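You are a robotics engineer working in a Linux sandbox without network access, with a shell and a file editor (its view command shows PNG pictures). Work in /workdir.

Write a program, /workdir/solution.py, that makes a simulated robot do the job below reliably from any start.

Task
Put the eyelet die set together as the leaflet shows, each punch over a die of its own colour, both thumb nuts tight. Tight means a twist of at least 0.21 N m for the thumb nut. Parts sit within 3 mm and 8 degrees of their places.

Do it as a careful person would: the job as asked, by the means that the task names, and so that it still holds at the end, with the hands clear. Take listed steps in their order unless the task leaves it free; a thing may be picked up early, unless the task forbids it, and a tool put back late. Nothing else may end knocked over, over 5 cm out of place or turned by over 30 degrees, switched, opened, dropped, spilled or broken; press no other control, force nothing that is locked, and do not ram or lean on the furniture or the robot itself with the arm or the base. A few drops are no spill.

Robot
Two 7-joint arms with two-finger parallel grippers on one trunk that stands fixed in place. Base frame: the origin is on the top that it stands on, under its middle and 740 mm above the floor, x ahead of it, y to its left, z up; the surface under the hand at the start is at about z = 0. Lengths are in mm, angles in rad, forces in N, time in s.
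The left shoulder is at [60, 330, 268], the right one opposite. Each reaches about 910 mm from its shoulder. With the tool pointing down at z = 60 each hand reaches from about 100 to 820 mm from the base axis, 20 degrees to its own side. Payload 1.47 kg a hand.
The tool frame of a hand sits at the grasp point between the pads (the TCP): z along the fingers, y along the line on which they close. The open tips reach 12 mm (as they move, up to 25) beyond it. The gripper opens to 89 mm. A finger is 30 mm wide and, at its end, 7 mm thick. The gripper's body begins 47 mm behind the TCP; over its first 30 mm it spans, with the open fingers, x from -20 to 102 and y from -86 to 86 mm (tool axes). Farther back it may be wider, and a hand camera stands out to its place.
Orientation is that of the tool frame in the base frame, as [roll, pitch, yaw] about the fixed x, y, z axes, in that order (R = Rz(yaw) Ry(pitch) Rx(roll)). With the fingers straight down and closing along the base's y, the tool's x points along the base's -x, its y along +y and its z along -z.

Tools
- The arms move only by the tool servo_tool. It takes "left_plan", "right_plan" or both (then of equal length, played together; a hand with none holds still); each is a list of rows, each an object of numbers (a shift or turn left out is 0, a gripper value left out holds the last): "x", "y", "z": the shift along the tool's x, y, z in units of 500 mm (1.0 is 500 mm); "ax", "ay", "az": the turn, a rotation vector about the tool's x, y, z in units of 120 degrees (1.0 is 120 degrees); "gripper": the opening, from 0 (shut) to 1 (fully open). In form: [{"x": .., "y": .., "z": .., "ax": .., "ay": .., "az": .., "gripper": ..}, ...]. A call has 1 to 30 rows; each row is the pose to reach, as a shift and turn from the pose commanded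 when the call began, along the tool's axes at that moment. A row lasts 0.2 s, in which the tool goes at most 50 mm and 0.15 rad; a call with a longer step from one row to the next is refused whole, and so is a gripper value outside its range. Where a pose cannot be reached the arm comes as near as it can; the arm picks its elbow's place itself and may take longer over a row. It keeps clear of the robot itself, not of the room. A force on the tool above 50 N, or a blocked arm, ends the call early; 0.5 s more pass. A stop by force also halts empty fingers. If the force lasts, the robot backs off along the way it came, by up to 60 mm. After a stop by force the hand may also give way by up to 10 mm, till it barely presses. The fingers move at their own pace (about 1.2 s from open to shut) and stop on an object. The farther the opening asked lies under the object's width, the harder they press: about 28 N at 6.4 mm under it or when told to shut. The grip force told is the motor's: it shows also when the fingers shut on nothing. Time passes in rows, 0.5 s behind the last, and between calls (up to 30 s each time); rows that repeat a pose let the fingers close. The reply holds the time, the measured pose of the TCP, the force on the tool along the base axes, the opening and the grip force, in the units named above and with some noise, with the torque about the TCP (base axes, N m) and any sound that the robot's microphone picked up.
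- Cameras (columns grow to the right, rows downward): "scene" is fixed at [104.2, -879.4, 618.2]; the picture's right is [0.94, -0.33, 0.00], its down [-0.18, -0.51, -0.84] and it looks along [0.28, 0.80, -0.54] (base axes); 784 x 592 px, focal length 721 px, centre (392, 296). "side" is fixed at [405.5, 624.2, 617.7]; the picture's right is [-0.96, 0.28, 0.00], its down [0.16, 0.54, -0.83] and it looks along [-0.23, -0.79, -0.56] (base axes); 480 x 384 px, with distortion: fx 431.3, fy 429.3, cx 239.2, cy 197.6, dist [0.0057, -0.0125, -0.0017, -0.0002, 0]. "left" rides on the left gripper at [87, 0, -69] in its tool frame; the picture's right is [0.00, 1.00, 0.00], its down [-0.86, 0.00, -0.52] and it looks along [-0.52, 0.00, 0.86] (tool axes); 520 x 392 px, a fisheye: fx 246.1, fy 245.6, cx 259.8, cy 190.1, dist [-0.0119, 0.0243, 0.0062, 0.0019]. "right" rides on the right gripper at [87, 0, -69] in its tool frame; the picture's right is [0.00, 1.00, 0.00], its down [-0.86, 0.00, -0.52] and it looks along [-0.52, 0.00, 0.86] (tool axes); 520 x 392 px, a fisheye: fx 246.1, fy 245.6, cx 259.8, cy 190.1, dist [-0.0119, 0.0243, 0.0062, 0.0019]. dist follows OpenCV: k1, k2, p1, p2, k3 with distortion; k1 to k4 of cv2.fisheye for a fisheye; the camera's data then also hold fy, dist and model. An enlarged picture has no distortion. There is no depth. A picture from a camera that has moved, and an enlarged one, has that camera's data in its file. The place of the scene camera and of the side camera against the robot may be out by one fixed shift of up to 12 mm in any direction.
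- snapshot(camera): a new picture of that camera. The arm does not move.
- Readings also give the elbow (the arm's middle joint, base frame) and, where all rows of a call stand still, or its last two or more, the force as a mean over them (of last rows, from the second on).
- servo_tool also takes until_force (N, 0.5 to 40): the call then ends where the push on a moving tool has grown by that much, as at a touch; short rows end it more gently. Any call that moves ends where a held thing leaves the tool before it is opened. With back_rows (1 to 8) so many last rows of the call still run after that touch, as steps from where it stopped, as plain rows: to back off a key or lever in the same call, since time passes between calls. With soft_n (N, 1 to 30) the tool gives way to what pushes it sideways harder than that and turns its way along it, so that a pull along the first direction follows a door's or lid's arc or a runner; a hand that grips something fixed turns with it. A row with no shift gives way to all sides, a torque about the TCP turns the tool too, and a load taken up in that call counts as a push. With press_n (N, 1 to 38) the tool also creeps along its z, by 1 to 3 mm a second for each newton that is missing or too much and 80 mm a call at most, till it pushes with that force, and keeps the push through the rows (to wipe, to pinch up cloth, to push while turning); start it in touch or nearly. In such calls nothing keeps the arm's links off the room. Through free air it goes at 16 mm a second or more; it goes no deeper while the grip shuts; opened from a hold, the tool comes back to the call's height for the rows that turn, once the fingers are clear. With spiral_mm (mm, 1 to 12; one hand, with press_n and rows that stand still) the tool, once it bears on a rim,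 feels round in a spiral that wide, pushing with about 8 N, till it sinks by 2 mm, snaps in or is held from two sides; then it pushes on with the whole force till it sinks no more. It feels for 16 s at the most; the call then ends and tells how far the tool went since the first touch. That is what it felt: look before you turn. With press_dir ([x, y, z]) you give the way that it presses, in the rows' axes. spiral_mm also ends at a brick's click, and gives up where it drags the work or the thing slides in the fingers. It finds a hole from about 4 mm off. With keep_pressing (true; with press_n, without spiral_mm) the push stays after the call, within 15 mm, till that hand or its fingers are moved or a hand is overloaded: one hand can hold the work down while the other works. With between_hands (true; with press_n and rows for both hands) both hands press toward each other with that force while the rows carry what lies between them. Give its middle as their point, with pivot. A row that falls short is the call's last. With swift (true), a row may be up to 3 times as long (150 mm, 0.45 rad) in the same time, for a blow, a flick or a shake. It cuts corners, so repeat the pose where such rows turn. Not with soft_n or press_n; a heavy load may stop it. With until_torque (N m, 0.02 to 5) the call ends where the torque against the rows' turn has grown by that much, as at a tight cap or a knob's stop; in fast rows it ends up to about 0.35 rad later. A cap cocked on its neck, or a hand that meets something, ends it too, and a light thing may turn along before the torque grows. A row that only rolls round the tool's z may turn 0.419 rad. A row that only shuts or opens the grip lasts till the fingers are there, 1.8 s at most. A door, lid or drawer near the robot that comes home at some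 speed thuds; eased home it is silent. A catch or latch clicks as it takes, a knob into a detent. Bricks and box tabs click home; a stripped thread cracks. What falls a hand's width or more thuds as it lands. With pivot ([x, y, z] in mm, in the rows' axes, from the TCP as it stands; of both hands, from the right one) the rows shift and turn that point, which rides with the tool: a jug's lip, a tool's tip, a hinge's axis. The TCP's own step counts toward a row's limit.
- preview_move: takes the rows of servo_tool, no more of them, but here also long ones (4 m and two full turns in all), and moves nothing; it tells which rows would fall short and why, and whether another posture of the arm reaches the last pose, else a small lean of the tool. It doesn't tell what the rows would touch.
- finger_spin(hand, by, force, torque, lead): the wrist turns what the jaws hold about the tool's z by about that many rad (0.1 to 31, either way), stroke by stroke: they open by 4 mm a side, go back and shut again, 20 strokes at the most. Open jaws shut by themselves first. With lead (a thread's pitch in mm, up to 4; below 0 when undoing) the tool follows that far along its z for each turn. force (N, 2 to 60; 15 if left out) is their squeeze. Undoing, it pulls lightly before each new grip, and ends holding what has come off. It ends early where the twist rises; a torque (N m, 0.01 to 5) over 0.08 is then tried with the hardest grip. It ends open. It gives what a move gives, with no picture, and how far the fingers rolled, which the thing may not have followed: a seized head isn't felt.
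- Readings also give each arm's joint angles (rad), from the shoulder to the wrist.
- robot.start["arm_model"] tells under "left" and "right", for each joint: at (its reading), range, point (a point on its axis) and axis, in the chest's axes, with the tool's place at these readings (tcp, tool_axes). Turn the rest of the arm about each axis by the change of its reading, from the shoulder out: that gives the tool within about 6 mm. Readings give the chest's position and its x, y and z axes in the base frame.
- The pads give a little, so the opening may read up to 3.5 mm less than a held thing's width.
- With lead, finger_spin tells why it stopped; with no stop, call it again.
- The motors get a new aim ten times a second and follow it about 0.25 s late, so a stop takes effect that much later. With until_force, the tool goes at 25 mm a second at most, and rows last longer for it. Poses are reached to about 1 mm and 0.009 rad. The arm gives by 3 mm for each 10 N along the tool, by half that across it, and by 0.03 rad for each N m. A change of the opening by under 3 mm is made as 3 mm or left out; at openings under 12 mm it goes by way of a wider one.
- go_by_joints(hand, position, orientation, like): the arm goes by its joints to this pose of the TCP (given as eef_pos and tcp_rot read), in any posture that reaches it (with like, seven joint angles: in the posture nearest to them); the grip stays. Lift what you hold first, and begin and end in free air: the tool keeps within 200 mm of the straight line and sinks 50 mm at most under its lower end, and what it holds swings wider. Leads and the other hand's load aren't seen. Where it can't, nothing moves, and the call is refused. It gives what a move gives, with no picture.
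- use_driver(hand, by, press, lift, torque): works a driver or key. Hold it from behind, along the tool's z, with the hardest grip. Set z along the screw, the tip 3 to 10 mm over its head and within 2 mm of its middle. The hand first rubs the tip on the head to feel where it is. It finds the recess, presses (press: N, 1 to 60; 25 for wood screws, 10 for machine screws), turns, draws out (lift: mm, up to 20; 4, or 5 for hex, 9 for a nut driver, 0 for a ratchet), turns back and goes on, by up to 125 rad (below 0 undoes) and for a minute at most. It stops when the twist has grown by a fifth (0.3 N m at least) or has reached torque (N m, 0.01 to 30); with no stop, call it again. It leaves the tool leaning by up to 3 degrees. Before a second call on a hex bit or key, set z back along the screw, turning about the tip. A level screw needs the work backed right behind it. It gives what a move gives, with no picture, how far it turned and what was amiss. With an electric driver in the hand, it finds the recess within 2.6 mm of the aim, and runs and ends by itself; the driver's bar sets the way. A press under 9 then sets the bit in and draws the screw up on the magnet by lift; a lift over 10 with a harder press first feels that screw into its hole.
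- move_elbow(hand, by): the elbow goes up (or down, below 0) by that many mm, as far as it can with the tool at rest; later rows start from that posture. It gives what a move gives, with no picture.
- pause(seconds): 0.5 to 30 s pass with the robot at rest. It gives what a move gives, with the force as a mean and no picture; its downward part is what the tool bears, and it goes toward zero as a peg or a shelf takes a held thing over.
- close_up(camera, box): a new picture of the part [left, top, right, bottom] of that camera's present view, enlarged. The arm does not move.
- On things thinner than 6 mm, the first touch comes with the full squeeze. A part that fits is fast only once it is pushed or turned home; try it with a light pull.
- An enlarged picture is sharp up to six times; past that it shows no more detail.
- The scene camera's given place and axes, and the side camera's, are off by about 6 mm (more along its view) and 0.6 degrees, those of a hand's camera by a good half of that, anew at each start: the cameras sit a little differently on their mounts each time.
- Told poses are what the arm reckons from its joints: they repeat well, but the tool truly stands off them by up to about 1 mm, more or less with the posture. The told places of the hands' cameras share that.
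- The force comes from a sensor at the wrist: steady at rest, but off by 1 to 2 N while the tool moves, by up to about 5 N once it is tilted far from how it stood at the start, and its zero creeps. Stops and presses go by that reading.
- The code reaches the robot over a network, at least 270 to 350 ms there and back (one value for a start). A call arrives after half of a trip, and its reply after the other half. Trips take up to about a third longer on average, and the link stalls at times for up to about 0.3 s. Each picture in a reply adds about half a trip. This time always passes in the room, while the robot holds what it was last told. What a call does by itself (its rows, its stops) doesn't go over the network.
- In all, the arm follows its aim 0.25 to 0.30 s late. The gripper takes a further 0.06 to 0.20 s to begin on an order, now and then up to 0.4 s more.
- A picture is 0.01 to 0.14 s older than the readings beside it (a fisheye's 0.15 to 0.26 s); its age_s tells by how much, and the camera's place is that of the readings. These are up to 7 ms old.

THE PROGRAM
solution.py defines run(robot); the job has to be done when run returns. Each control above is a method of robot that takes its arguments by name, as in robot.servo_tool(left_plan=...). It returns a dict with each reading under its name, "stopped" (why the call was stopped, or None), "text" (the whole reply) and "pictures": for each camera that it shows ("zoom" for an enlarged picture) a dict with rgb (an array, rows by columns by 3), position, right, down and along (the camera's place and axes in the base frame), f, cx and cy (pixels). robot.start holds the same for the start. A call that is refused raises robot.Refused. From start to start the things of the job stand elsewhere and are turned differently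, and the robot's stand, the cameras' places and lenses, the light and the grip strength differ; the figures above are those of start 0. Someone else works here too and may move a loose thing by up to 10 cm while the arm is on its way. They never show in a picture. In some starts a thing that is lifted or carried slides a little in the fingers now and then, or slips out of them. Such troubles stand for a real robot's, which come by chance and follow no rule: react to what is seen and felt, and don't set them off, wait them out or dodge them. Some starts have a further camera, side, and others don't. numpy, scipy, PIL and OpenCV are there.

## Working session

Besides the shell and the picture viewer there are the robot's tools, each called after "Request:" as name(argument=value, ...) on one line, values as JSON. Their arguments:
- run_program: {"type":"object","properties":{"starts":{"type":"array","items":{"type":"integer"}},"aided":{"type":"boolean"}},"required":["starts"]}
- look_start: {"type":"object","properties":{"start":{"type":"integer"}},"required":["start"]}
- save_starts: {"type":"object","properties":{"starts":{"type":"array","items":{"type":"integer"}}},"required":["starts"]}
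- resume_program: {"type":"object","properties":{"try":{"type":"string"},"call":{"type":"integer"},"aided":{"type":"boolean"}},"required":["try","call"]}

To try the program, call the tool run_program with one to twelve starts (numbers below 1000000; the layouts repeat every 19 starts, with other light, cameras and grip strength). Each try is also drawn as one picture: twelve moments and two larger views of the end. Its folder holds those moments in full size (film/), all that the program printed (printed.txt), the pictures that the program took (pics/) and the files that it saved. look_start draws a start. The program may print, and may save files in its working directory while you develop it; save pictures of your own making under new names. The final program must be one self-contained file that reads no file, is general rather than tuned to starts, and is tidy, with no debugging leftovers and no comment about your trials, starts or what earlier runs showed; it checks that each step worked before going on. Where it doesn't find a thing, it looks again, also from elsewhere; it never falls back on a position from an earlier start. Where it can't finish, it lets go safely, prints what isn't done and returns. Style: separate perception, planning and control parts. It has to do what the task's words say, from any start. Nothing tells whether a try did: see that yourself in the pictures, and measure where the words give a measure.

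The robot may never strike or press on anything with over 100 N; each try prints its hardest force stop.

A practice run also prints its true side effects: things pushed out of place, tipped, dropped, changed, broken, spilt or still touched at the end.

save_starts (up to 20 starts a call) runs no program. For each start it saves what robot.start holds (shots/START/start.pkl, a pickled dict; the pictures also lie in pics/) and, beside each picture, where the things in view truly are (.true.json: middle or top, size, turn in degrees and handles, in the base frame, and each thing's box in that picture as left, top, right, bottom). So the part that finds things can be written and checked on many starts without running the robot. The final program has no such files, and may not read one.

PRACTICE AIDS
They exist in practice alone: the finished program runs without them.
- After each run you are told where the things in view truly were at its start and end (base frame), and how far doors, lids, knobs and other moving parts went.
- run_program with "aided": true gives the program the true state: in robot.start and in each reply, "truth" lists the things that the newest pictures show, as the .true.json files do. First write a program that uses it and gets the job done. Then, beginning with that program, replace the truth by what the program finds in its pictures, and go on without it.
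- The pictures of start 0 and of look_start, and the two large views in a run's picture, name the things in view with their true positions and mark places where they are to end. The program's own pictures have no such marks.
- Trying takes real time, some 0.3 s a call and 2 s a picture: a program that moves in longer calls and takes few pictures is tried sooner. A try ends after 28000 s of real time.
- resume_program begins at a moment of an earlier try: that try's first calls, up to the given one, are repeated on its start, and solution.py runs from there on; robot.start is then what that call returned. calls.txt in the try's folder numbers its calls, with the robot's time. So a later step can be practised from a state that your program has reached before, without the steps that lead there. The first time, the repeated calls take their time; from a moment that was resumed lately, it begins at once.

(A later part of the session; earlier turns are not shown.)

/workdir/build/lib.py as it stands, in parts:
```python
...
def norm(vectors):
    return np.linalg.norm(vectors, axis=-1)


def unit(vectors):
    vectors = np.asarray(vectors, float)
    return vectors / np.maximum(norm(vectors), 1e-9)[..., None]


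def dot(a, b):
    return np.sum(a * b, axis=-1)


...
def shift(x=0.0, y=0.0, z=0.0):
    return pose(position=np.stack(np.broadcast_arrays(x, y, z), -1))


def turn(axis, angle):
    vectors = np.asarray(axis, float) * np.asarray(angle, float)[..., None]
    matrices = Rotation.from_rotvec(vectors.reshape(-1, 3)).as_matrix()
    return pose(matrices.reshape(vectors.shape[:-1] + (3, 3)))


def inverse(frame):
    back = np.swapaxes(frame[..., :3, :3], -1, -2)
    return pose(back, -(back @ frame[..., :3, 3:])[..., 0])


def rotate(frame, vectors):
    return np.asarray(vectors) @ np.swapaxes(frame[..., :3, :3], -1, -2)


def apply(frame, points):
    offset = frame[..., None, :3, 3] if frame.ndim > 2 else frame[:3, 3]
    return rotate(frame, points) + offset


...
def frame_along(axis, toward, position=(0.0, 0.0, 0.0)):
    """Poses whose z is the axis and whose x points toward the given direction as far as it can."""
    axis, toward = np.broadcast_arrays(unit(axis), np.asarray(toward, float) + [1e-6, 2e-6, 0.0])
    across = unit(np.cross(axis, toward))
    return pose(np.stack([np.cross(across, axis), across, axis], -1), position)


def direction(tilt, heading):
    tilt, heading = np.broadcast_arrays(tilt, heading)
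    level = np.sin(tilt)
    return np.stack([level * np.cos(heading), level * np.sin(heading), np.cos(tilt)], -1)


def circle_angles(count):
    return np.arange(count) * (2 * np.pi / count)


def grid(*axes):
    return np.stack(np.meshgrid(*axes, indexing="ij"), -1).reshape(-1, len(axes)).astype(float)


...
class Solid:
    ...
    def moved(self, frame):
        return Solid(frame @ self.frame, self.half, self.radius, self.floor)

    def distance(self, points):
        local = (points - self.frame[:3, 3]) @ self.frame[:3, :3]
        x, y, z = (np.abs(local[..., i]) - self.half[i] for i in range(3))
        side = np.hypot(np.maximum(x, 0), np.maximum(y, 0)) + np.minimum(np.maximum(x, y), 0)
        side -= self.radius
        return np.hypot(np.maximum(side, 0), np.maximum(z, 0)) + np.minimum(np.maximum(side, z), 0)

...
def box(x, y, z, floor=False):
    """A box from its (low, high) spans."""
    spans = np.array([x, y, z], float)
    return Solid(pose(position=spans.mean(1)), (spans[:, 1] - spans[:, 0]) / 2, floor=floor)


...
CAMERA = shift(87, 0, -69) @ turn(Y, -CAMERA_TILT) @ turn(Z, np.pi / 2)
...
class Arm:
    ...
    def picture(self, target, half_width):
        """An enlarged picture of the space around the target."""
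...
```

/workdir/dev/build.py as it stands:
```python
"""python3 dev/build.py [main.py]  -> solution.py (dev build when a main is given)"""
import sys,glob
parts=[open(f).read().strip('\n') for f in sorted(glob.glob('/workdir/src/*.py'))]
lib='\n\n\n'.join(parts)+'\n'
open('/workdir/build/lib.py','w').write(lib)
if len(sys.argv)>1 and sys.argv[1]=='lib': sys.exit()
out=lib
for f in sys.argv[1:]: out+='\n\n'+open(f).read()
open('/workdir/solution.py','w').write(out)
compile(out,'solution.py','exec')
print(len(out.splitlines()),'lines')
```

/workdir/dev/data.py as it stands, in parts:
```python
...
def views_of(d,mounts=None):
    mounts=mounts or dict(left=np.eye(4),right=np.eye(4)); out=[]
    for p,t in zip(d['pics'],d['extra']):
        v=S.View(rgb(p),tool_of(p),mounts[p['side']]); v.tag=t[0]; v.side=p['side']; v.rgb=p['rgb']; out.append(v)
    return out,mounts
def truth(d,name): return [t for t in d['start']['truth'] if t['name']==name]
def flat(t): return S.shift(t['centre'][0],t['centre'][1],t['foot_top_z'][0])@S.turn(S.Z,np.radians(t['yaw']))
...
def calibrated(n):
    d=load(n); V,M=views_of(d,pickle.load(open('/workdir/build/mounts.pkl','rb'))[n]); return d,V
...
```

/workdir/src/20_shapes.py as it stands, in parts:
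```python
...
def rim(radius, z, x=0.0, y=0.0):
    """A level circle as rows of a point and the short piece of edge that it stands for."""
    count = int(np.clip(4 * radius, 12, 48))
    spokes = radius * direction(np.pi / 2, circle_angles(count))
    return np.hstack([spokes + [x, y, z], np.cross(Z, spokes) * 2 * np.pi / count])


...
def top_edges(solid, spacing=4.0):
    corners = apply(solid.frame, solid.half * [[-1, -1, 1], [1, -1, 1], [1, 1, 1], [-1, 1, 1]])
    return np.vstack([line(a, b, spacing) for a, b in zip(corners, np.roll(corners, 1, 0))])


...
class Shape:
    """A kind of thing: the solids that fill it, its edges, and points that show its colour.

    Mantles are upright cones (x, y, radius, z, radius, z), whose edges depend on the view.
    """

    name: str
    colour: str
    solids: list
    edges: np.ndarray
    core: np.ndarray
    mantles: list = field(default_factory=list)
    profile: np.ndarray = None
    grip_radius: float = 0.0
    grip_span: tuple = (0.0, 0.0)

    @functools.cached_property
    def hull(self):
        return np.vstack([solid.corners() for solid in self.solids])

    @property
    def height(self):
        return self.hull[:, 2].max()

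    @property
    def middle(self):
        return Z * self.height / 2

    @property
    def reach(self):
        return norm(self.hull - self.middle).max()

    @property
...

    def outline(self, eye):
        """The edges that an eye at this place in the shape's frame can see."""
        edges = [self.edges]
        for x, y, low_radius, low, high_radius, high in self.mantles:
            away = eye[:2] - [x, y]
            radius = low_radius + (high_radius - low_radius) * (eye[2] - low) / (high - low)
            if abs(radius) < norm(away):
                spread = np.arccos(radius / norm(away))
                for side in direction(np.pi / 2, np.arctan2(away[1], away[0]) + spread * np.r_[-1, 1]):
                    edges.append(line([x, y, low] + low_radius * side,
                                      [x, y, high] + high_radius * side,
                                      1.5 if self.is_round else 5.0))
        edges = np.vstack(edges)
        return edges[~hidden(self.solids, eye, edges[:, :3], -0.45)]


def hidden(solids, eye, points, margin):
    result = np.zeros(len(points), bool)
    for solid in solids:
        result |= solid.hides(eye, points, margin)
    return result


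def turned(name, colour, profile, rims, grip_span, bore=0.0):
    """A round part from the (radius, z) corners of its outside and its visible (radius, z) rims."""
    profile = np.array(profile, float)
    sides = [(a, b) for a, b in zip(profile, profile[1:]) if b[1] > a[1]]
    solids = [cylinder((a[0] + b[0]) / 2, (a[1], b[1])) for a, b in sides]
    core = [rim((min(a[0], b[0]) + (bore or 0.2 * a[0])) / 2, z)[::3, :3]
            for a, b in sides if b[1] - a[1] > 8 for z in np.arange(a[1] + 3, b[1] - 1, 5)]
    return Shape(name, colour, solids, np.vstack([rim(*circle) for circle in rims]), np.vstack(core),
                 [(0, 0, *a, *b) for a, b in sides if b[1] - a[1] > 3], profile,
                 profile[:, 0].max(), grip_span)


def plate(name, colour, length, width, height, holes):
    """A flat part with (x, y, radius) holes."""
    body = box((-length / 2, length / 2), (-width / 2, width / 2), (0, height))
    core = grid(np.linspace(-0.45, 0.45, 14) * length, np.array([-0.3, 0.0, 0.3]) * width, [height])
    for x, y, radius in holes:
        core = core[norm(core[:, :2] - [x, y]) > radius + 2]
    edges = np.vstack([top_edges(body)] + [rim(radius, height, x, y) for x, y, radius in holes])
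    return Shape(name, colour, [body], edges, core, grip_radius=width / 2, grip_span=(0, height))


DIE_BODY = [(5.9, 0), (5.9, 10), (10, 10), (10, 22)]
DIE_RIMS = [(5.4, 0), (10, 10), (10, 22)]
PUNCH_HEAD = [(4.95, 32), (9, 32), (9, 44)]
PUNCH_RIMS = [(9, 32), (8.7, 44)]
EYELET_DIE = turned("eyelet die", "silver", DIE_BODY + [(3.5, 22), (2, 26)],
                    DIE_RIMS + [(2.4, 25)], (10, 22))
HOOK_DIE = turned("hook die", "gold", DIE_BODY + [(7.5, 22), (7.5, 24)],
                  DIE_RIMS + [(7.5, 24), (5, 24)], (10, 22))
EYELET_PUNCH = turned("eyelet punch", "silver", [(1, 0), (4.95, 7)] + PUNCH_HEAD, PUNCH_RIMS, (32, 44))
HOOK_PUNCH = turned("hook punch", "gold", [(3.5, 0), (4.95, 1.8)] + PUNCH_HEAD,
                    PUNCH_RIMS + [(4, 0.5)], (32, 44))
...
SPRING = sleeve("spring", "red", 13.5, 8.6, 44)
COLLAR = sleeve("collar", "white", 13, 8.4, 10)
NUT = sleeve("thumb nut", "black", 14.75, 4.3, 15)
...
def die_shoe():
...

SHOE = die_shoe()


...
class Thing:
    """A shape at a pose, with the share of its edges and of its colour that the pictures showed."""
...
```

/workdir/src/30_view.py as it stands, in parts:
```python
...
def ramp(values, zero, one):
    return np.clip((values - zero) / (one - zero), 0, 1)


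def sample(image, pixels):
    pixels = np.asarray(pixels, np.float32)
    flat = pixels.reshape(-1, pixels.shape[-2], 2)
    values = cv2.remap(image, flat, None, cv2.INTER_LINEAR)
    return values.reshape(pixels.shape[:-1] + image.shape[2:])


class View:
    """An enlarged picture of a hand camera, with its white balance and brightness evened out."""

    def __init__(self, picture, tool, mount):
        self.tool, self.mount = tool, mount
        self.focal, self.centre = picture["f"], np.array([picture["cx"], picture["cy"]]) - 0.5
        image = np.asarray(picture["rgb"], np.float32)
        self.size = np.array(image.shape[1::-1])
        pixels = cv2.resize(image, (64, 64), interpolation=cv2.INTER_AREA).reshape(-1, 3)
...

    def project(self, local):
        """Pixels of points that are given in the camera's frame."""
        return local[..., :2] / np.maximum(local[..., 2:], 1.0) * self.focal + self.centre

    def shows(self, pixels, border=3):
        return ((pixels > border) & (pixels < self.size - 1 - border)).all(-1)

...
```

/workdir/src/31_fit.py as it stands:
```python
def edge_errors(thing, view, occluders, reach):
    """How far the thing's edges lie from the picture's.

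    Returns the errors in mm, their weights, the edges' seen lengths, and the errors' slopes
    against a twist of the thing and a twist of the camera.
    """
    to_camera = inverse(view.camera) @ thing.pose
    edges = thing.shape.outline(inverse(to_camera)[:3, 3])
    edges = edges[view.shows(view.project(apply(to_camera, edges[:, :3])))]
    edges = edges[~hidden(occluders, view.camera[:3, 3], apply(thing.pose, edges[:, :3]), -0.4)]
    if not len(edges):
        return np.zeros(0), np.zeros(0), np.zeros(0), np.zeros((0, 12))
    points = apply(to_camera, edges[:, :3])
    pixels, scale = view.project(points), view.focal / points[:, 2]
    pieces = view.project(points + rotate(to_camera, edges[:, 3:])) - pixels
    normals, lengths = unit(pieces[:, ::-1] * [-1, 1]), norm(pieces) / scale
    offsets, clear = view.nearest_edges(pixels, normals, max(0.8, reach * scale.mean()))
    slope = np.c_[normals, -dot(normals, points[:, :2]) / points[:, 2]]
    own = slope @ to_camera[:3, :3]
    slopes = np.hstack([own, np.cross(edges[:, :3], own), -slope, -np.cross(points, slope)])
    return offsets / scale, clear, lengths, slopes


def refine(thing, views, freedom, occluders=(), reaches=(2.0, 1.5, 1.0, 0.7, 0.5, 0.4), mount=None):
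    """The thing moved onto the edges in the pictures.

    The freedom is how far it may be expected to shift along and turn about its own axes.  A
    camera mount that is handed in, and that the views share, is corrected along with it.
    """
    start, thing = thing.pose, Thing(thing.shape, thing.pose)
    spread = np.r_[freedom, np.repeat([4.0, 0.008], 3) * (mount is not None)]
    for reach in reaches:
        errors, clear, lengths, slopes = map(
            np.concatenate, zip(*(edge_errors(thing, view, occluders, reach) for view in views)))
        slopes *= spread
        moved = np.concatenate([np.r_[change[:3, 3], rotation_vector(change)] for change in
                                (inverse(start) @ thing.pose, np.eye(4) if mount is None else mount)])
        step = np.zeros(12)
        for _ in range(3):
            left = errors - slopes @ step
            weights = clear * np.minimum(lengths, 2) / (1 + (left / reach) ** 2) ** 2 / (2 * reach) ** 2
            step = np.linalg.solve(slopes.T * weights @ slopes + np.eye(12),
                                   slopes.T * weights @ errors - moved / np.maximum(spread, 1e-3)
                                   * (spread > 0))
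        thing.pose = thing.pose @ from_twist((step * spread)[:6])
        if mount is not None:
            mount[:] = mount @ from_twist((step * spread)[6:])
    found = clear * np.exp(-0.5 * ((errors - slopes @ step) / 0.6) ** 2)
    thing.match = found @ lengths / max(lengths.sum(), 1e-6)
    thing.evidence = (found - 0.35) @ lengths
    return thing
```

```bash
cd /workdir && python3 - <<'E'
p='src/20_shapes.py'; s=open(p).read()
s=s.replace('''    mantles: list = field(default_factory=list)
    profile: np.ndarray = None
    grip_radius: float = 0.0
    grip_span: tuple = (0.0, 0.0)
''','''    mantles: list = field(default_factory=list)
    holes: list = field(default_factory=list)
    profile: np.ndarray = None
    grip_radius: float = 0.0
    grip_span: tuple = (0.0, 0.0)
''')
s=s.replace('''    Mantles are upright cones (x, y, radius, z, radius, z), whose edges depend on the view.
''','''    Mantles are upright cones (x, y, radius, z, radius, z), whose edges depend on the view.
    Holes are (x, y, radius, z of the floor).  Round parts have a profile of (radius, z) corners.
''')
s=s.replace('''    def outline(self, eye):''','''    @property
    def has_equal_ends(self):
        return self.is_round and len(self.profile) == 2

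    def outline(self, eye):''')
s=s.replace('''                 [(0, 0, *a, *b) for a, b in sides if b[1] - a[1] > 3], profile,
                 profile[:, 0].max(), grip_span)''','''                 mantles=[(0, 0, *a, *b) for a, b in sides if b[1] - a[1] > 3], profile=profile,
                 grip_radius=profile[:, 0].max(), grip_span=grip_span)''')
s=s.replace('''    return Shape(name, colour, [body], edges, core, grip_radius=width / 2, grip_span=(0, height))''','''    return Shape(name, colour, [body], edges, core, grip_radius=width / 2, grip_span=(0, height))


def board(name, length, width, rails, holes=()):
    """A wooden board with rails given by their spans, and (x, y, radius, z) holes in the rails."""
    solids = [box((-length / 2, length / 2), (-width / 2, width / 2), (0, 9), floor=True)]
    solids += [box(*spans, floor=True) for spans in rails]
    edges = [top_edges(solid) for solid in solids] + [rim(r, z, x, y) for x, y, r, z in holes]
    core = grid(np.linspace(-0.46, 0.46, 7) * length, np.linspace(-0.46, 0.46, 7) * width, [9])
    return Shape(name, "wood", solids, np.vstack(edges), core, holes=[(*hole[:3], 9) for hole in holes])''')
s=s.replace('''SHOE = die_shoe()
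''','''def heel_board():
    """The board with the heels that belongs to the job next door."""
    rails = [((x - 16, x + 16), (-80, 80), (9, 20)) for x in (-46, 46)]
    shape = board("heel board", 178, 178, rails)
    for x, y in grid([-46, 46], [-46, 46]):
        shape.solids.append(box((x - 28, x + 28), (y - 32, y + 32), (18, 28)))
        shape.edges = np.vstack([shape.edges, rim(2.8, 26, x, y - 14), rim(2.8, 26, x, y + 14)])
        shape.core = shape.core[np.abs(shape.core[:, :2] - [x, y]).max(1) > 29]
    return shape


def leaflet(width=425.0, length=312.0):
    """A leaflet on its stand, leaning back along x from its lower edge."""
    face = turn(Y, -np.pi / 3)
    sheet = box((0, length), (-width / 2, width / 2), (-3, 1.5)).moved(face)
    stand = box((8, 200), (-width / 2, width / 2), (0, 3))
    core = np.vstack([grid([5], np.linspace(-0.48, 0.48, 30) * width, [1]),
                      grid(np.arange(15, 160, 15), [-0.49 * width, 0.49 * width], [1])])
    return Shape("leaflet", "paper", [sheet, stand], top_edges(sheet, 8.0), apply(face, core))


SHOE, HEEL_BOARD, LEAFLET = die_shoe(), heel_board(), leaflet()
RACK = board("plate rack", 208, 188, [((x - 6, x + 6), (-88, 88), (9, 21)) for x in (-45, 45)])
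TOOL_BOARD = board("tool board", 208, 188,
                   [((-96, -66), (-88, 88), (9, 19)), ((-43, -13), (-88, 88), (9, 33))],
                   [(x, y, radius, z) for x, radius, z in ((-81, 6.3, 19), (-28, 5.3, 33))
                    for y in (-66, -22, 22, 66)])
ROUND_PARTS = (EYELET_DIE, HOOK_DIE, EYELET_PUNCH, HOOK_PUNCH, SPRING, COLLAR, NUT)
''')
open(p,'w').write(s)

p='src/30_view.py'; s=open(p).read()
a=s.index('class View:'); b=s.index('    def project(self')
s=s[:a]+'''def band(values, low, high, soft):
    return ramp(values, low - soft, low) * ramp(values, high + soft, high)


COLOURS = {
    "gold": lambda h, s, v: np.maximum(band(h, 35, 65, 5) * ramp(s, 0.5, 0.62),
                                       band(h, 47, 72, 5) * ramp(s, 0.08, 0.2)),
    "red": lambda h, s, v: band(h, -8, 10, 6) * ramp(s, 0.2, 0.38),
    "green": lambda h, s, v: band(h, 118, 136, 10) * ramp(s, 0.15, 0.27),
    "blue": lambda h, s, v: band(h, 212, 228, 10) * ramp(s, 0.2, 0.33),
    "slate": lambda h, s, v: band(h, 182, 210, 14) * band(s, 0.085, 0.25, 0.05),
    "wood": lambda h, s, v: band(h, 26, 38, 7) * band(s, 0.26, 0.5, 0.1),
    "paper": lambda h, s, v: ramp(s, 0.22, 0.14) * ramp(v, 1.0, 1.25),
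    "white": lambda h, s, v: ramp(s, 0.22, 0.12) * ramp(v, 0.7, 1.15),
    "black": lambda h, s, v: ramp(s, 0.22, 0.12) * ramp(v, 1.0, 0.72),
    "silver": lambda h, s, v: ramp(s, 0.26, 0.14),
}


@dataclass
class Camera:
    """What is learnt of a hand's camera: how it sits on its mount and how it shows the table."""

    mount: np.ndarray = field(default_factory=lambda: np.eye(4))
    grey: np.ndarray = None

    def balance(self, views):
        pixels = np.vstack([view.image[::8, ::8].reshape(-1, 3) for view in views]) + 1
        self.grey = np.ones(3)
        for tolerance in (0.2, 0.08):
            ratios = pixels / self.grey
            self.grey = np.median(pixels[np.ptp(ratios, axis=1) < tolerance * ratios.max(1)], axis=0)


class View:
    """An enlarged picture of a hand's camera, and the pose of the tool when it was taken."""

    def __init__(self, picture, tool, camera, distance):
        self.tool, self.lens = tool, camera
        self.focal, self.centre = picture["f"], np.array([picture["cx"], picture["cy"]]) - 0.5
        self.image = np.asarray(picture["rgb"], np.float32)
        self.size = np.array(self.image.shape[1::-1])
        self.scale = self.focal / distance

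    @property
    def camera(self):
        return self.tool @ CAMERA @ self.lens.mount

    @property
    def eye(self):
        return self.camera[:3, 3]

    def pixels(self, points):
        return self.project(apply(inverse(self.camera), points))

    def on_level(self, pixels, z):
        """Where the rays of the pixels meet the level z."""
        rays = rotate(self.camera, np.c_[(pixels - self.centre) / self.focal, np.ones(len(pixels))])
        return self.eye + rays * (z - self.eye[2]) / np.minimum(rays[:, 2:], -0.05)

    @functools.cached_property
    def tones(self):
        smooth = cv2.GaussianBlur(self.image, (0, 0), max(0.8, 0.5 * self.scale)) / self.lens.grey
        tones = cv2.cvtColor(smooth.astype(np.float32), cv2.COLOR_RGB2HSV)
        tones[..., 0] = (tones[..., 0] + 30) % 360 - 30
        return tones

    def colour_at(self, name, pixels):
        columns, rows = np.moveaxis(np.clip(np.round(pixels), 0, self.size - 1).astype(int), -1, 0)
        return COLOURS[name](*np.moveaxis(self.tones[rows, columns], -1, 0))

'''+s[b:]
s=s.replace('''    @functools.cached_property
    def gradients(self):
        smooth = cv2.GaussianBlur(np.sqrt(self.image + 8) * 24, (0, 0), 0.9)
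        return cv2.Scharr(smooth, -1, 1, 0) / 32, cv2.Scharr(smooth, -1, 0, 1) / 32
''','''    @functools.cached_property
    def gradients(self):
        return gradients(self.image, 0.9)
''')
s=s.replace('''def band(''','''def gradients(image, blur):
    smooth = cv2.GaussianBlur(np.sqrt(image + 8) * 24, (0, 0), blur)
    return cv2.Scharr(smooth, -1, 1, 0) / 32, cv2.Scharr(smooth, -1, 0, 1) / 32


def band(''')
open(p,'w').write(s)

p='src/31_fit.py'; s=open(p).read()
s=s.replace('''    thing.evidence = (found - 0.35) @ lengths
    return thing''','''    tints = np.concatenate([colours_seen(thing, view, occluders) for view in views])
    thing.tint = tints.mean() if len(tints) else 0.0
    thing.evidence = (found - 0.35) @ lengths + colour_weight(thing.shape) * (tints - 0.5).sum()
    return thing''')
s=s.replace("view.camera[:3, 3]","view.eye")
s=s.replace('''def refine(''','''def colours_seen(thing, view, occluders):
    points = apply(thing.pose, thing.shape.core)
    pixels = view.pixels(points)
    seen = view.shows(pixels) & ~hidden(occluders, view.eye, points, -0.4)
    return view.colour_at(thing.shape.colour, pixels[seen])


def colour_weight(shape):
    """How many mm of edge one point of the right colour is worth."""
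    return (50 if shape.is_round else 300) / len(shape.core)


def refine(''')
open(p,'w').write(s)
E
cat > src/32_search.py <<'E'
class Clues:
    """A view boiled down for searching: one map for each edge direction and one for each colour.

    The maps are above zero where they speak for a thing and below zero where they speak against
    it.  Edges of known things, and all that the screens hide, say nothing.
    """

    SCALE, DIRECTIONS = 1.25, 8

    def __init__(self, view, slack, known=(), screens=()):
        self.view, self.camera, self.zoom = view, view.camera, min(1.0, self.SCALE / view.scale)
        size = tuple(np.round(view.size * self.zoom).astype(int))
        dx, dy = gradients(cv2.resize(view.image, size, interpolation=cv2.INTER_AREA), 0.8)
        doubled = dot(dx, dx) - dot(dy, dy) + 2j * dot(dx, dy)
        strength = np.sqrt(np.abs(doubled))
        noise = np.percentile(strength[::3, ::3], 40)
        crest = strength / np.maximum(cv2.dilate(strength, np.ones((3, 3))), 1e-6)
        sharp = strength - cv2.erode(strength, np.ones((7, 7)))
        edges = ramp(sharp, 1.5 * noise + 0.5, 2.5 * noise + 5) * crest ** 3
        explained = self.outlines(known, size)
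        edges[explained] = 0
        self.edges = [(edges * (0.5 + 0.5 * np.cos(np.angle(doubled) - angle)) ** 5).astype(np.float32)
                      for angle in circle_angles(self.DIRECTIONS)]
        spread = [self.widened(edge, slack) for edge in self.edges]
        maps = [np.where(explained, np.maximum(edge - 0.35, -0.1), edge - 0.35) for edge in spread]
        tones = np.moveaxis(cv2.resize(view.tones, size, interpolation=cv2.INTER_NEAREST_EXACT), -1, 0)
        maps += [rule(*tones) - 0.5 for rule in COLOURS.values()]
        coarse = grid(*(np.linspace(0, length - 1, 96) for length in view.size))
        screened = hidden(screens, view.eye, view.on_level(coarse, 15), 3.0).reshape(96, 96).T
        self.open = cv2.resize(screened.astype(np.float32), size) < 0.5
        self.maps = np.pad(np.array(maps, np.float32) * self.open, ((0, 0), (1, 1), (1, 1)))

    def outlines(self, things, size):
        mask = np.zeros(size[::-1], np.uint8)
        for thing in things:
            edges = thing.shape.outline(apply(inverse(thing.pose), self.view.eye))
            ends = edges[:, None, :3] + edges[:, None, 3:] * [[-0.5], [0.5]]
            pixels = np.clip(self.view.pixels(apply(thing.pose, ends)) * self.zoom, -5000, 5000)
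            cv2.polylines(mask, np.round(pixels).astype(np.int32), False, 1, 3)
        return mask > 0

    @staticmethod
    def widened(edge, slack):
        result = grown = edge
        for step in range(1, slack + 2):
            grown = cv2.dilate(grown, cv2.getStructuringElement(step % 2, (3, 3)))
            result = np.maximum(result, grown * (1 - 0.6 * (step / (slack + 1)) ** 2))
        return result

    def read(self, channels, x, y, z):
        """The maps' values at points that are given in the camera's frame."""
        _, height, width = self.maps.shape
        factor = np.float32(self.view.focal * self.zoom) / np.maximum(z, 1)
        middle = ((self.view.centre + 0.5) * self.zoom + 1).astype(np.float32)
        columns = np.clip(x * factor + middle[0], 0, width - 1).astype(np.int32)
        rows = np.clip(y * factor + middle[1], 0, height - 1).astype(np.int32)
        return self.maps.ravel()[(channels * height + rows) * width + columns]

    def look_up(self, image, points):
        """An image of the maps' size read at points in the room; nan where they are not seen."""
        pixels = self.view.pixels(points)
        values = sample(np.where(self.open, image, np.nan).astype(np.float32), pixels * self.zoom)
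        return np.where(self.view.shows(pixels, 8), values, np.nan)

    def colour(self, name):
        return self.maps[self.DIRECTIONS + list(COLOURS).index(name), 1:-1, 1:-1] + 0.5


@functools.lru_cache(maxsize=None)
def templates(shape):
    """Evenly spread edges, and the length that each stands for, seen from 0, 5, 10 ... degrees."""
    count, results, weights = 44 if shape.is_round else 90, [], []
    for sight in direction(np.radians(np.arange(0, 181 if shape.is_round else 1, 5.0)), 0.0):
        edges = shape.outline(shape.middle + sight * (350 if shape.is_round else 5000))
        edges = edges[edges[:, 2] < 150]
        lengths = np.cumsum(norm(np.cross(edges[:, 3:], sight)))
        results.append(edges[np.searchsorted(lengths, (np.arange(count) + 0.5) / count * lengths[-1])])
        weights.append(lengths[-1] / count)
    return np.array(results), np.array(weights)


def weigh_poses(shape, turns, origins, all_clues):
    """The evidence for the shape in each of the turns at each of that turn's origins."""
    table, lengths = templates(shape)
    core = shape.core[np.linspace(0, len(shape.core) - 1, 16).astype(int)]
    core_weight = colour_weight(shape) * len(shape.core) / len(core)
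    total = np.zeros(origins.shape[:2], np.float32)
    for clues in all_clues:
        to_camera = inverse(clues.camera)
        places = apply(to_camera, origins).astype(np.float32)
        seen = np.flatnonzero(clues.view.shows(clues.view.project(places[0]), -0.6 * shape.reach))
        if not len(seen):
            continue
        frames, index = turns, np.zeros(len(turns), int)
        if shape.is_round:
            sight = unit(clues.view.eye - origins.mean((0, 1)))
            frames = frame_along(turns[:, :3, 2], sight)
            index = np.round(np.degrees(np.arccos(turns[:, :3, 2] @ sight)) / 5).astype(int)
        points, pieces = (rotate(to_camera @ frames, table[index][..., part])
                          for part in (slice(3), slice(3, 6)))
        near = places[:, seen].mean(1, keepdims=True) + points
        along = clues.view.project(near + pieces) - clues.view.project(near)
        angles = np.arctan2(along[..., 0], -along[..., 1]) / np.pi
        channels = np.round(angles * clues.DIRECTIONS).astype(np.int32) % clues.DIRECTIONS
        colour = clues.DIRECTIONS + list(COLOURS).index(shape.colour)
        channels = np.pad(channels, ((0, 0), (0, len(core))), constant_values=colour)
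        points = np.hstack([points, rotate(to_camera @ frames, core)]).astype(np.float32)
        values = clues.read(channels[:, None], *(places[:, seen, None, axis] + points[:, None, :, axis]
                                                 for axis in range(3)))
        total[:, seen] += (values[..., :-len(core)].sum(-1) * lengths[index, None]
                           + values[..., -len(core):].sum(-1) * core_weight)
    return total


class Relief:
    """The heights of what a part may rest on, with the edges drawn back a little."""

    CORNER, SIZE = np.array([-150, -900]), (1050, 1800)

    def __init__(self, things):
        heights = np.zeros(self.SIZE, np.float32)
        for thing in sorted(things, key=lambda thing: thing.centre[2]):
            for corners in sorted((solid.corners() for solid in thing.solids), key=lambda c: c[:, 2].max()):
                outline = cv2.convexHull(self.cells(corners)[:, ::-1].copy())
                cv2.fillConvexPoly(heights, outline, float(corners[:, 2].max()))
            for x, y, radius, floor in thing.shape.holes:
                centre = self.cells(apply(thing.pose, [x, y, 0]))[::-1].tolist()
                cv2.circle(heights, centre, round(radius), floor, -1)
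        self.heights = cv2.erode(heights, np.ones((5, 5)))

    def cells(self, points):
        cells = np.round(points[..., :2] - self.CORNER).astype(np.int32)
        return np.clip(cells, 0, np.array(self.SIZE, np.int32) - 1)

    def drop(self, shape, turns, spots):
        """The shape's origins when, in each turn, it is let down with its middle over each spot."""
        support = shape.core * [1, 1, 0] if not shape.is_round else np.vstack(
            [rim(radius, z)[::max(1, int(radius / 2.5)), :3] for radius, z in shape.profile])
        offsets = rotate(turns, support - shape.middle)
        cells = self.cells(spots[None, :, None, :2] + offsets[:, None, :, :2])
        heights = (self.heights[cells[..., 0], cells[..., 1]] - offsets[:, None, :, 2]).max(-1)
        middles = np.dstack([np.broadcast_to(spots[:, :2], heights.shape + (2,)), heights])
        return middles - rotate(turns, shape.middle[None])


@functools.lru_cache(maxsize=None)
def all_turns(shape):
    """Every way a round part may point, more finely for the long ones."""
    step = np.radians(15 if shape.height > 40 else 20)
    last = 90 if shape.has_equal_ends else 180
    tilts = [tilt for tilt in (0, 20, 40, 60, 78, 90, 102, 120, 150, 180) if tilt <= last]
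    axes = [direction(tilt, circle_angles(max(1, round(2 * np.pi * np.sin(tilt) / step))))
            for tilt in np.radians(tilts)]
    return frame_along(np.vstack(axes), Z)


def best_poses(scores, turns, origins, count, apart):
    """The best poses, each differing from the better ones in its turn or in its place."""
    scores, poses = scores.copy(), []
    for _ in range(count):
        turn_index, place = np.unravel_index(scores.argmax(), scores.shape)
        poses.append(shift(*origins[turn_index, place]) @ turns[turn_index])
        alike = apart[0](turns, turns[turn_index])[:, None]
        scores[alike & (norm(origins - origins[turn_index, place]) < apart[1])] = -np.inf
    return poses
E
cat > src/33_find.py <<'E'
FLAT = np.array([8, 8, 0, 0, 0, 0.08])
LOOSE = np.array([3, 3, 3, 0.25, 0.25, 0])
LOOSE_PLATE = np.array([5, 5, 3, 0.03, 0.03, 0.06])


def mean_seen(values):
    """The mean over the first axis of the values that are not nan, and how many there are."""
    count = np.isfinite(values).sum(0)
    return np.nansum(values, 0) / np.maximum(count, 1), count


def showing(views, point, border=0):
    return [view for view in views if view.shows(view.pixels(point), border * view.scale)]


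def find_large(shape, all_clues, area, relief, occluders=(), headings=circle_angles(72)):
    """The likeliest level pose of a large shape in the area, given as spans of x and y."""
    xs, ys = (np.arange(*span, 6.0) for span in area)
    spots = grid(xs, ys, [min(shape.core[:, 2].mean(), 20) + 10])
    cover = mean_seen([clues.look_up(clues.colour(shape.colour), spots.reshape(len(xs), -1, 3))
                       for clues in all_clues])[0]
    width = min(np.ptp(shape.hull[:, :2], axis=0).min(), 130)
    cover = ndimage.uniform_filter(cover, max(2, round(width / 6))).ravel()
    spots = spots[np.argsort(-cover)[:2500]]
    spots = spots[np.sort(-cover)[:len(spots)] < -0.35 * cover.max()]
    if not len(spots):
        return None
    turns = turn(Z, headings)
    origins = relief.drop(shape, turns, spots)
    scores = np.vstack([weigh_poses(shape, turns[part], origins[part], all_clues)
                        for part in np.array_split(np.arange(len(turns)), 6)])
    guesses = best_poses(scores, turns, origins, 3, (lambda a, b: a[:, :3, 0] @ b[:3, 0] > 0.9, 30))
    views = [clues.view for clues in all_clues]
    found = [refine(Thing(shape, guess), showing(views, guess[:3, 3], -0.7 * shape.reach), FLAT,
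                    occluders, (4, 3, 2, 1.5, 1, 0.7, 0.5)) for guess in guesses]
    return max(found, key=lambda thing: thing.evidence)


def promising_spots(all_clues, area):
    """Places where the pictures agree on edges that run all ways, as round parts have them."""
    xs, ys = (np.arange(*span, 3.0) for span in area)
    roundness = []
    for clues in all_clues:
        radius = 8 * clues.view.scale * clues.zoom
        density = np.sort([cv2.GaussianBlur(edge * clues.open, (0, 0), radius) for edge in clues.edges], 0)
        roundness.append(np.sqrt(np.maximum(density[:5].mean(0) * radius, 0)))
    votes = np.zeros((len(xs), len(ys)))
    for height in (8, 22, 38):
        spots = grid(xs, ys, [height]).reshape(len(xs), -1, 3)
        mean, count = mean_seen([clues.look_up(image, spots) for clues, image in zip(all_clues, roundness)])
        votes = np.maximum(votes, mean * count / (count + 0.3))
    peaks = np.argwhere((votes == ndimage.maximum_filter(votes, 7)) & (votes > 0.17))
    strengths = votes[tuple(peaks.T)]
    return [(np.array([xs[i], ys[j], 20]), votes[i, j]) for i, j in peaks[np.argsort(-strengths)]]


def identify(spot, shapes, all_clues, relief, occluders, radius=12):
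    """The round part that best explains the pictures near the spot."""
    all_clues = [clues for clues in all_clues if np.isfinite(clues.look_up(clues.open, spot[None])[0])]
    if not all_clues:
        return None
    offsets = grid(*[np.arange(-radius, radius + 1, 2.0)] * 2, [0])
    spots = spot + offsets[norm(offsets) <= radius + 1]
    around = spot + grid(*[np.arange(-14, 15, 3.5)] * 2, [0])
    guesses = []
    for shape in shapes:
        if np.nanmax([clues.look_up(clues.colour(shape.colour), around) for clues in all_clues]) < 0.6:
            continue
        turns = all_turns(shape)
        origins = relief.drop(shape, turns, spots)
        scores = weigh_poses(shape, turns, origins, all_clues)
        poses = best_poses(scores, turns, origins, 3, (lambda a, b: a[:, :3, 2] @ b[:3, 2] > 0.75, 99))
        guesses += [(scores.max(), Thing(shape, guess)) for guess in poses]
    best = max([score for score, _ in guesses], default=0)
    views = [clues.view for clues in all_clues]
    occluders = [solid for solid in occluders if solid.distance(spot) < 70]
    found = [refine(guess, views, LOOSE, occluders, (1.5, 1.2, 0.9, 0.7, 0.5))
             for score, guess in guesses if score > max(0.55 * best, 0)]
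    return max(found, key=lambda thing: thing.evidence, default=None)
E
python3 dev/build.py lib; cd dev; python3 - <<'E'
s=open('data.py').read()
s=s.replace("""    mounts=mounts or dict(left=np.eye(4),right=np.eye(4)); out=[]
""","""    mounts=mounts or dict(left=np.eye(4),right=np.eye(4)); out=[]; cams={s:S.Camera(mounts[s]) for s in mounts}
""").replace("mounts[p['side']]); v.tag","cams[p['side']],380 if t[0]=='survey' else 300); v.tag").replace("""    return out,mounts""","""    for s in cams: cams[s].balance([v for v in out if v.side==s and v.tag=='survey'])
    return out,mounts""")
open('data.py','w').write(s)
E
cat > t_large.py <<'E'
from data import *
import time
AREA=((20,640),(-640,480)); out={}
for n in map(int,sys.argv[1:]):
    d,V=calibrated(n); V=[v for v in V if v.tag=='survey']; t0=time.time()
    C=[S.Clues(v,3,screens=S.TRUNK) for v in V]; t1=time.time(); row=[]; things=[]; flat0=S.Relief([])
    lf=S.find_large(S.LEAFLET,C,((420,640),(-400,200)),flat0,headings=np.radians(np.arange(-10,11,2.))); things.append(lf)
    for sh in (S.SHOE,S.TOOL_BOARD,S.HEEL_BOARD,S.RACK): things.append(S.find_large(sh,C,AREA,flat0))
    rel=S.Relief(things[1:])
    for sh in (S.HOLDER,S.STRIKER,S.FENCE): things.append(S.find_large(sh,C,AREA,rel))
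    for t in things:
        tr=truth(d,t.shape.name); e=S.inverse(flat(tr[0]))@t.pose if tr else t.pose
        row.append(f"{t.shape.name[:5]} {t.match:.2f}/{t.tint:.2f} {e[0,3]:.0f},{e[1,3]:.0f},{e[2,3]:.0f},{np.degrees(np.arctan2(e[1,0],e[0,0])):.0f}")
    print(n,f'{t1-t0:.1f}s {time.time()-t1:.1f}s',' | '.join(row),flush=True)
E
python3 t_large.py 0 1 2 3
```

```text
Traceback (most recent call last):
  File "/workdir/dev/t_large.py", line 7, in <module>
    lf=S.find_large(S.LEAFLET,C,((420,640),(-400,200)),flat0,headings=np.radians(np.arange(-10,11,2.))); things.append(lf)
  File "/workdir/build/lib.py", line 819, in find_large
    scores = np.vstack([weigh_poses(shape, turns[part], origins[part], all_clues)
                        ~~~~~~~~~~~^^^^^^^^^^^^^^^^^^^^^^^^^^^^^^^^^^^^^^^^^^^^^^
  File "/workdir/build/lib.py", line 730, in weigh_poses
    values = clues.read(channels[:, None], *(places[:, seen, None, axis] + points[:, None, :, axis]
  File "/workdir/build/lib.py", line 730, in <genexpr>
    values = clues.read(channels[:, None], *(places[:, seen, None, axis] + points[:, None, :, axis]
                                             ~~~~~~~~~~~~~~~~~~~~~~~~~~~~^~~~~~~~~~~~~~~~~~~~~~~~~~
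ValueError: operands could not be broadcast together with shapes (2382,2,1) (2,1,106) 
```

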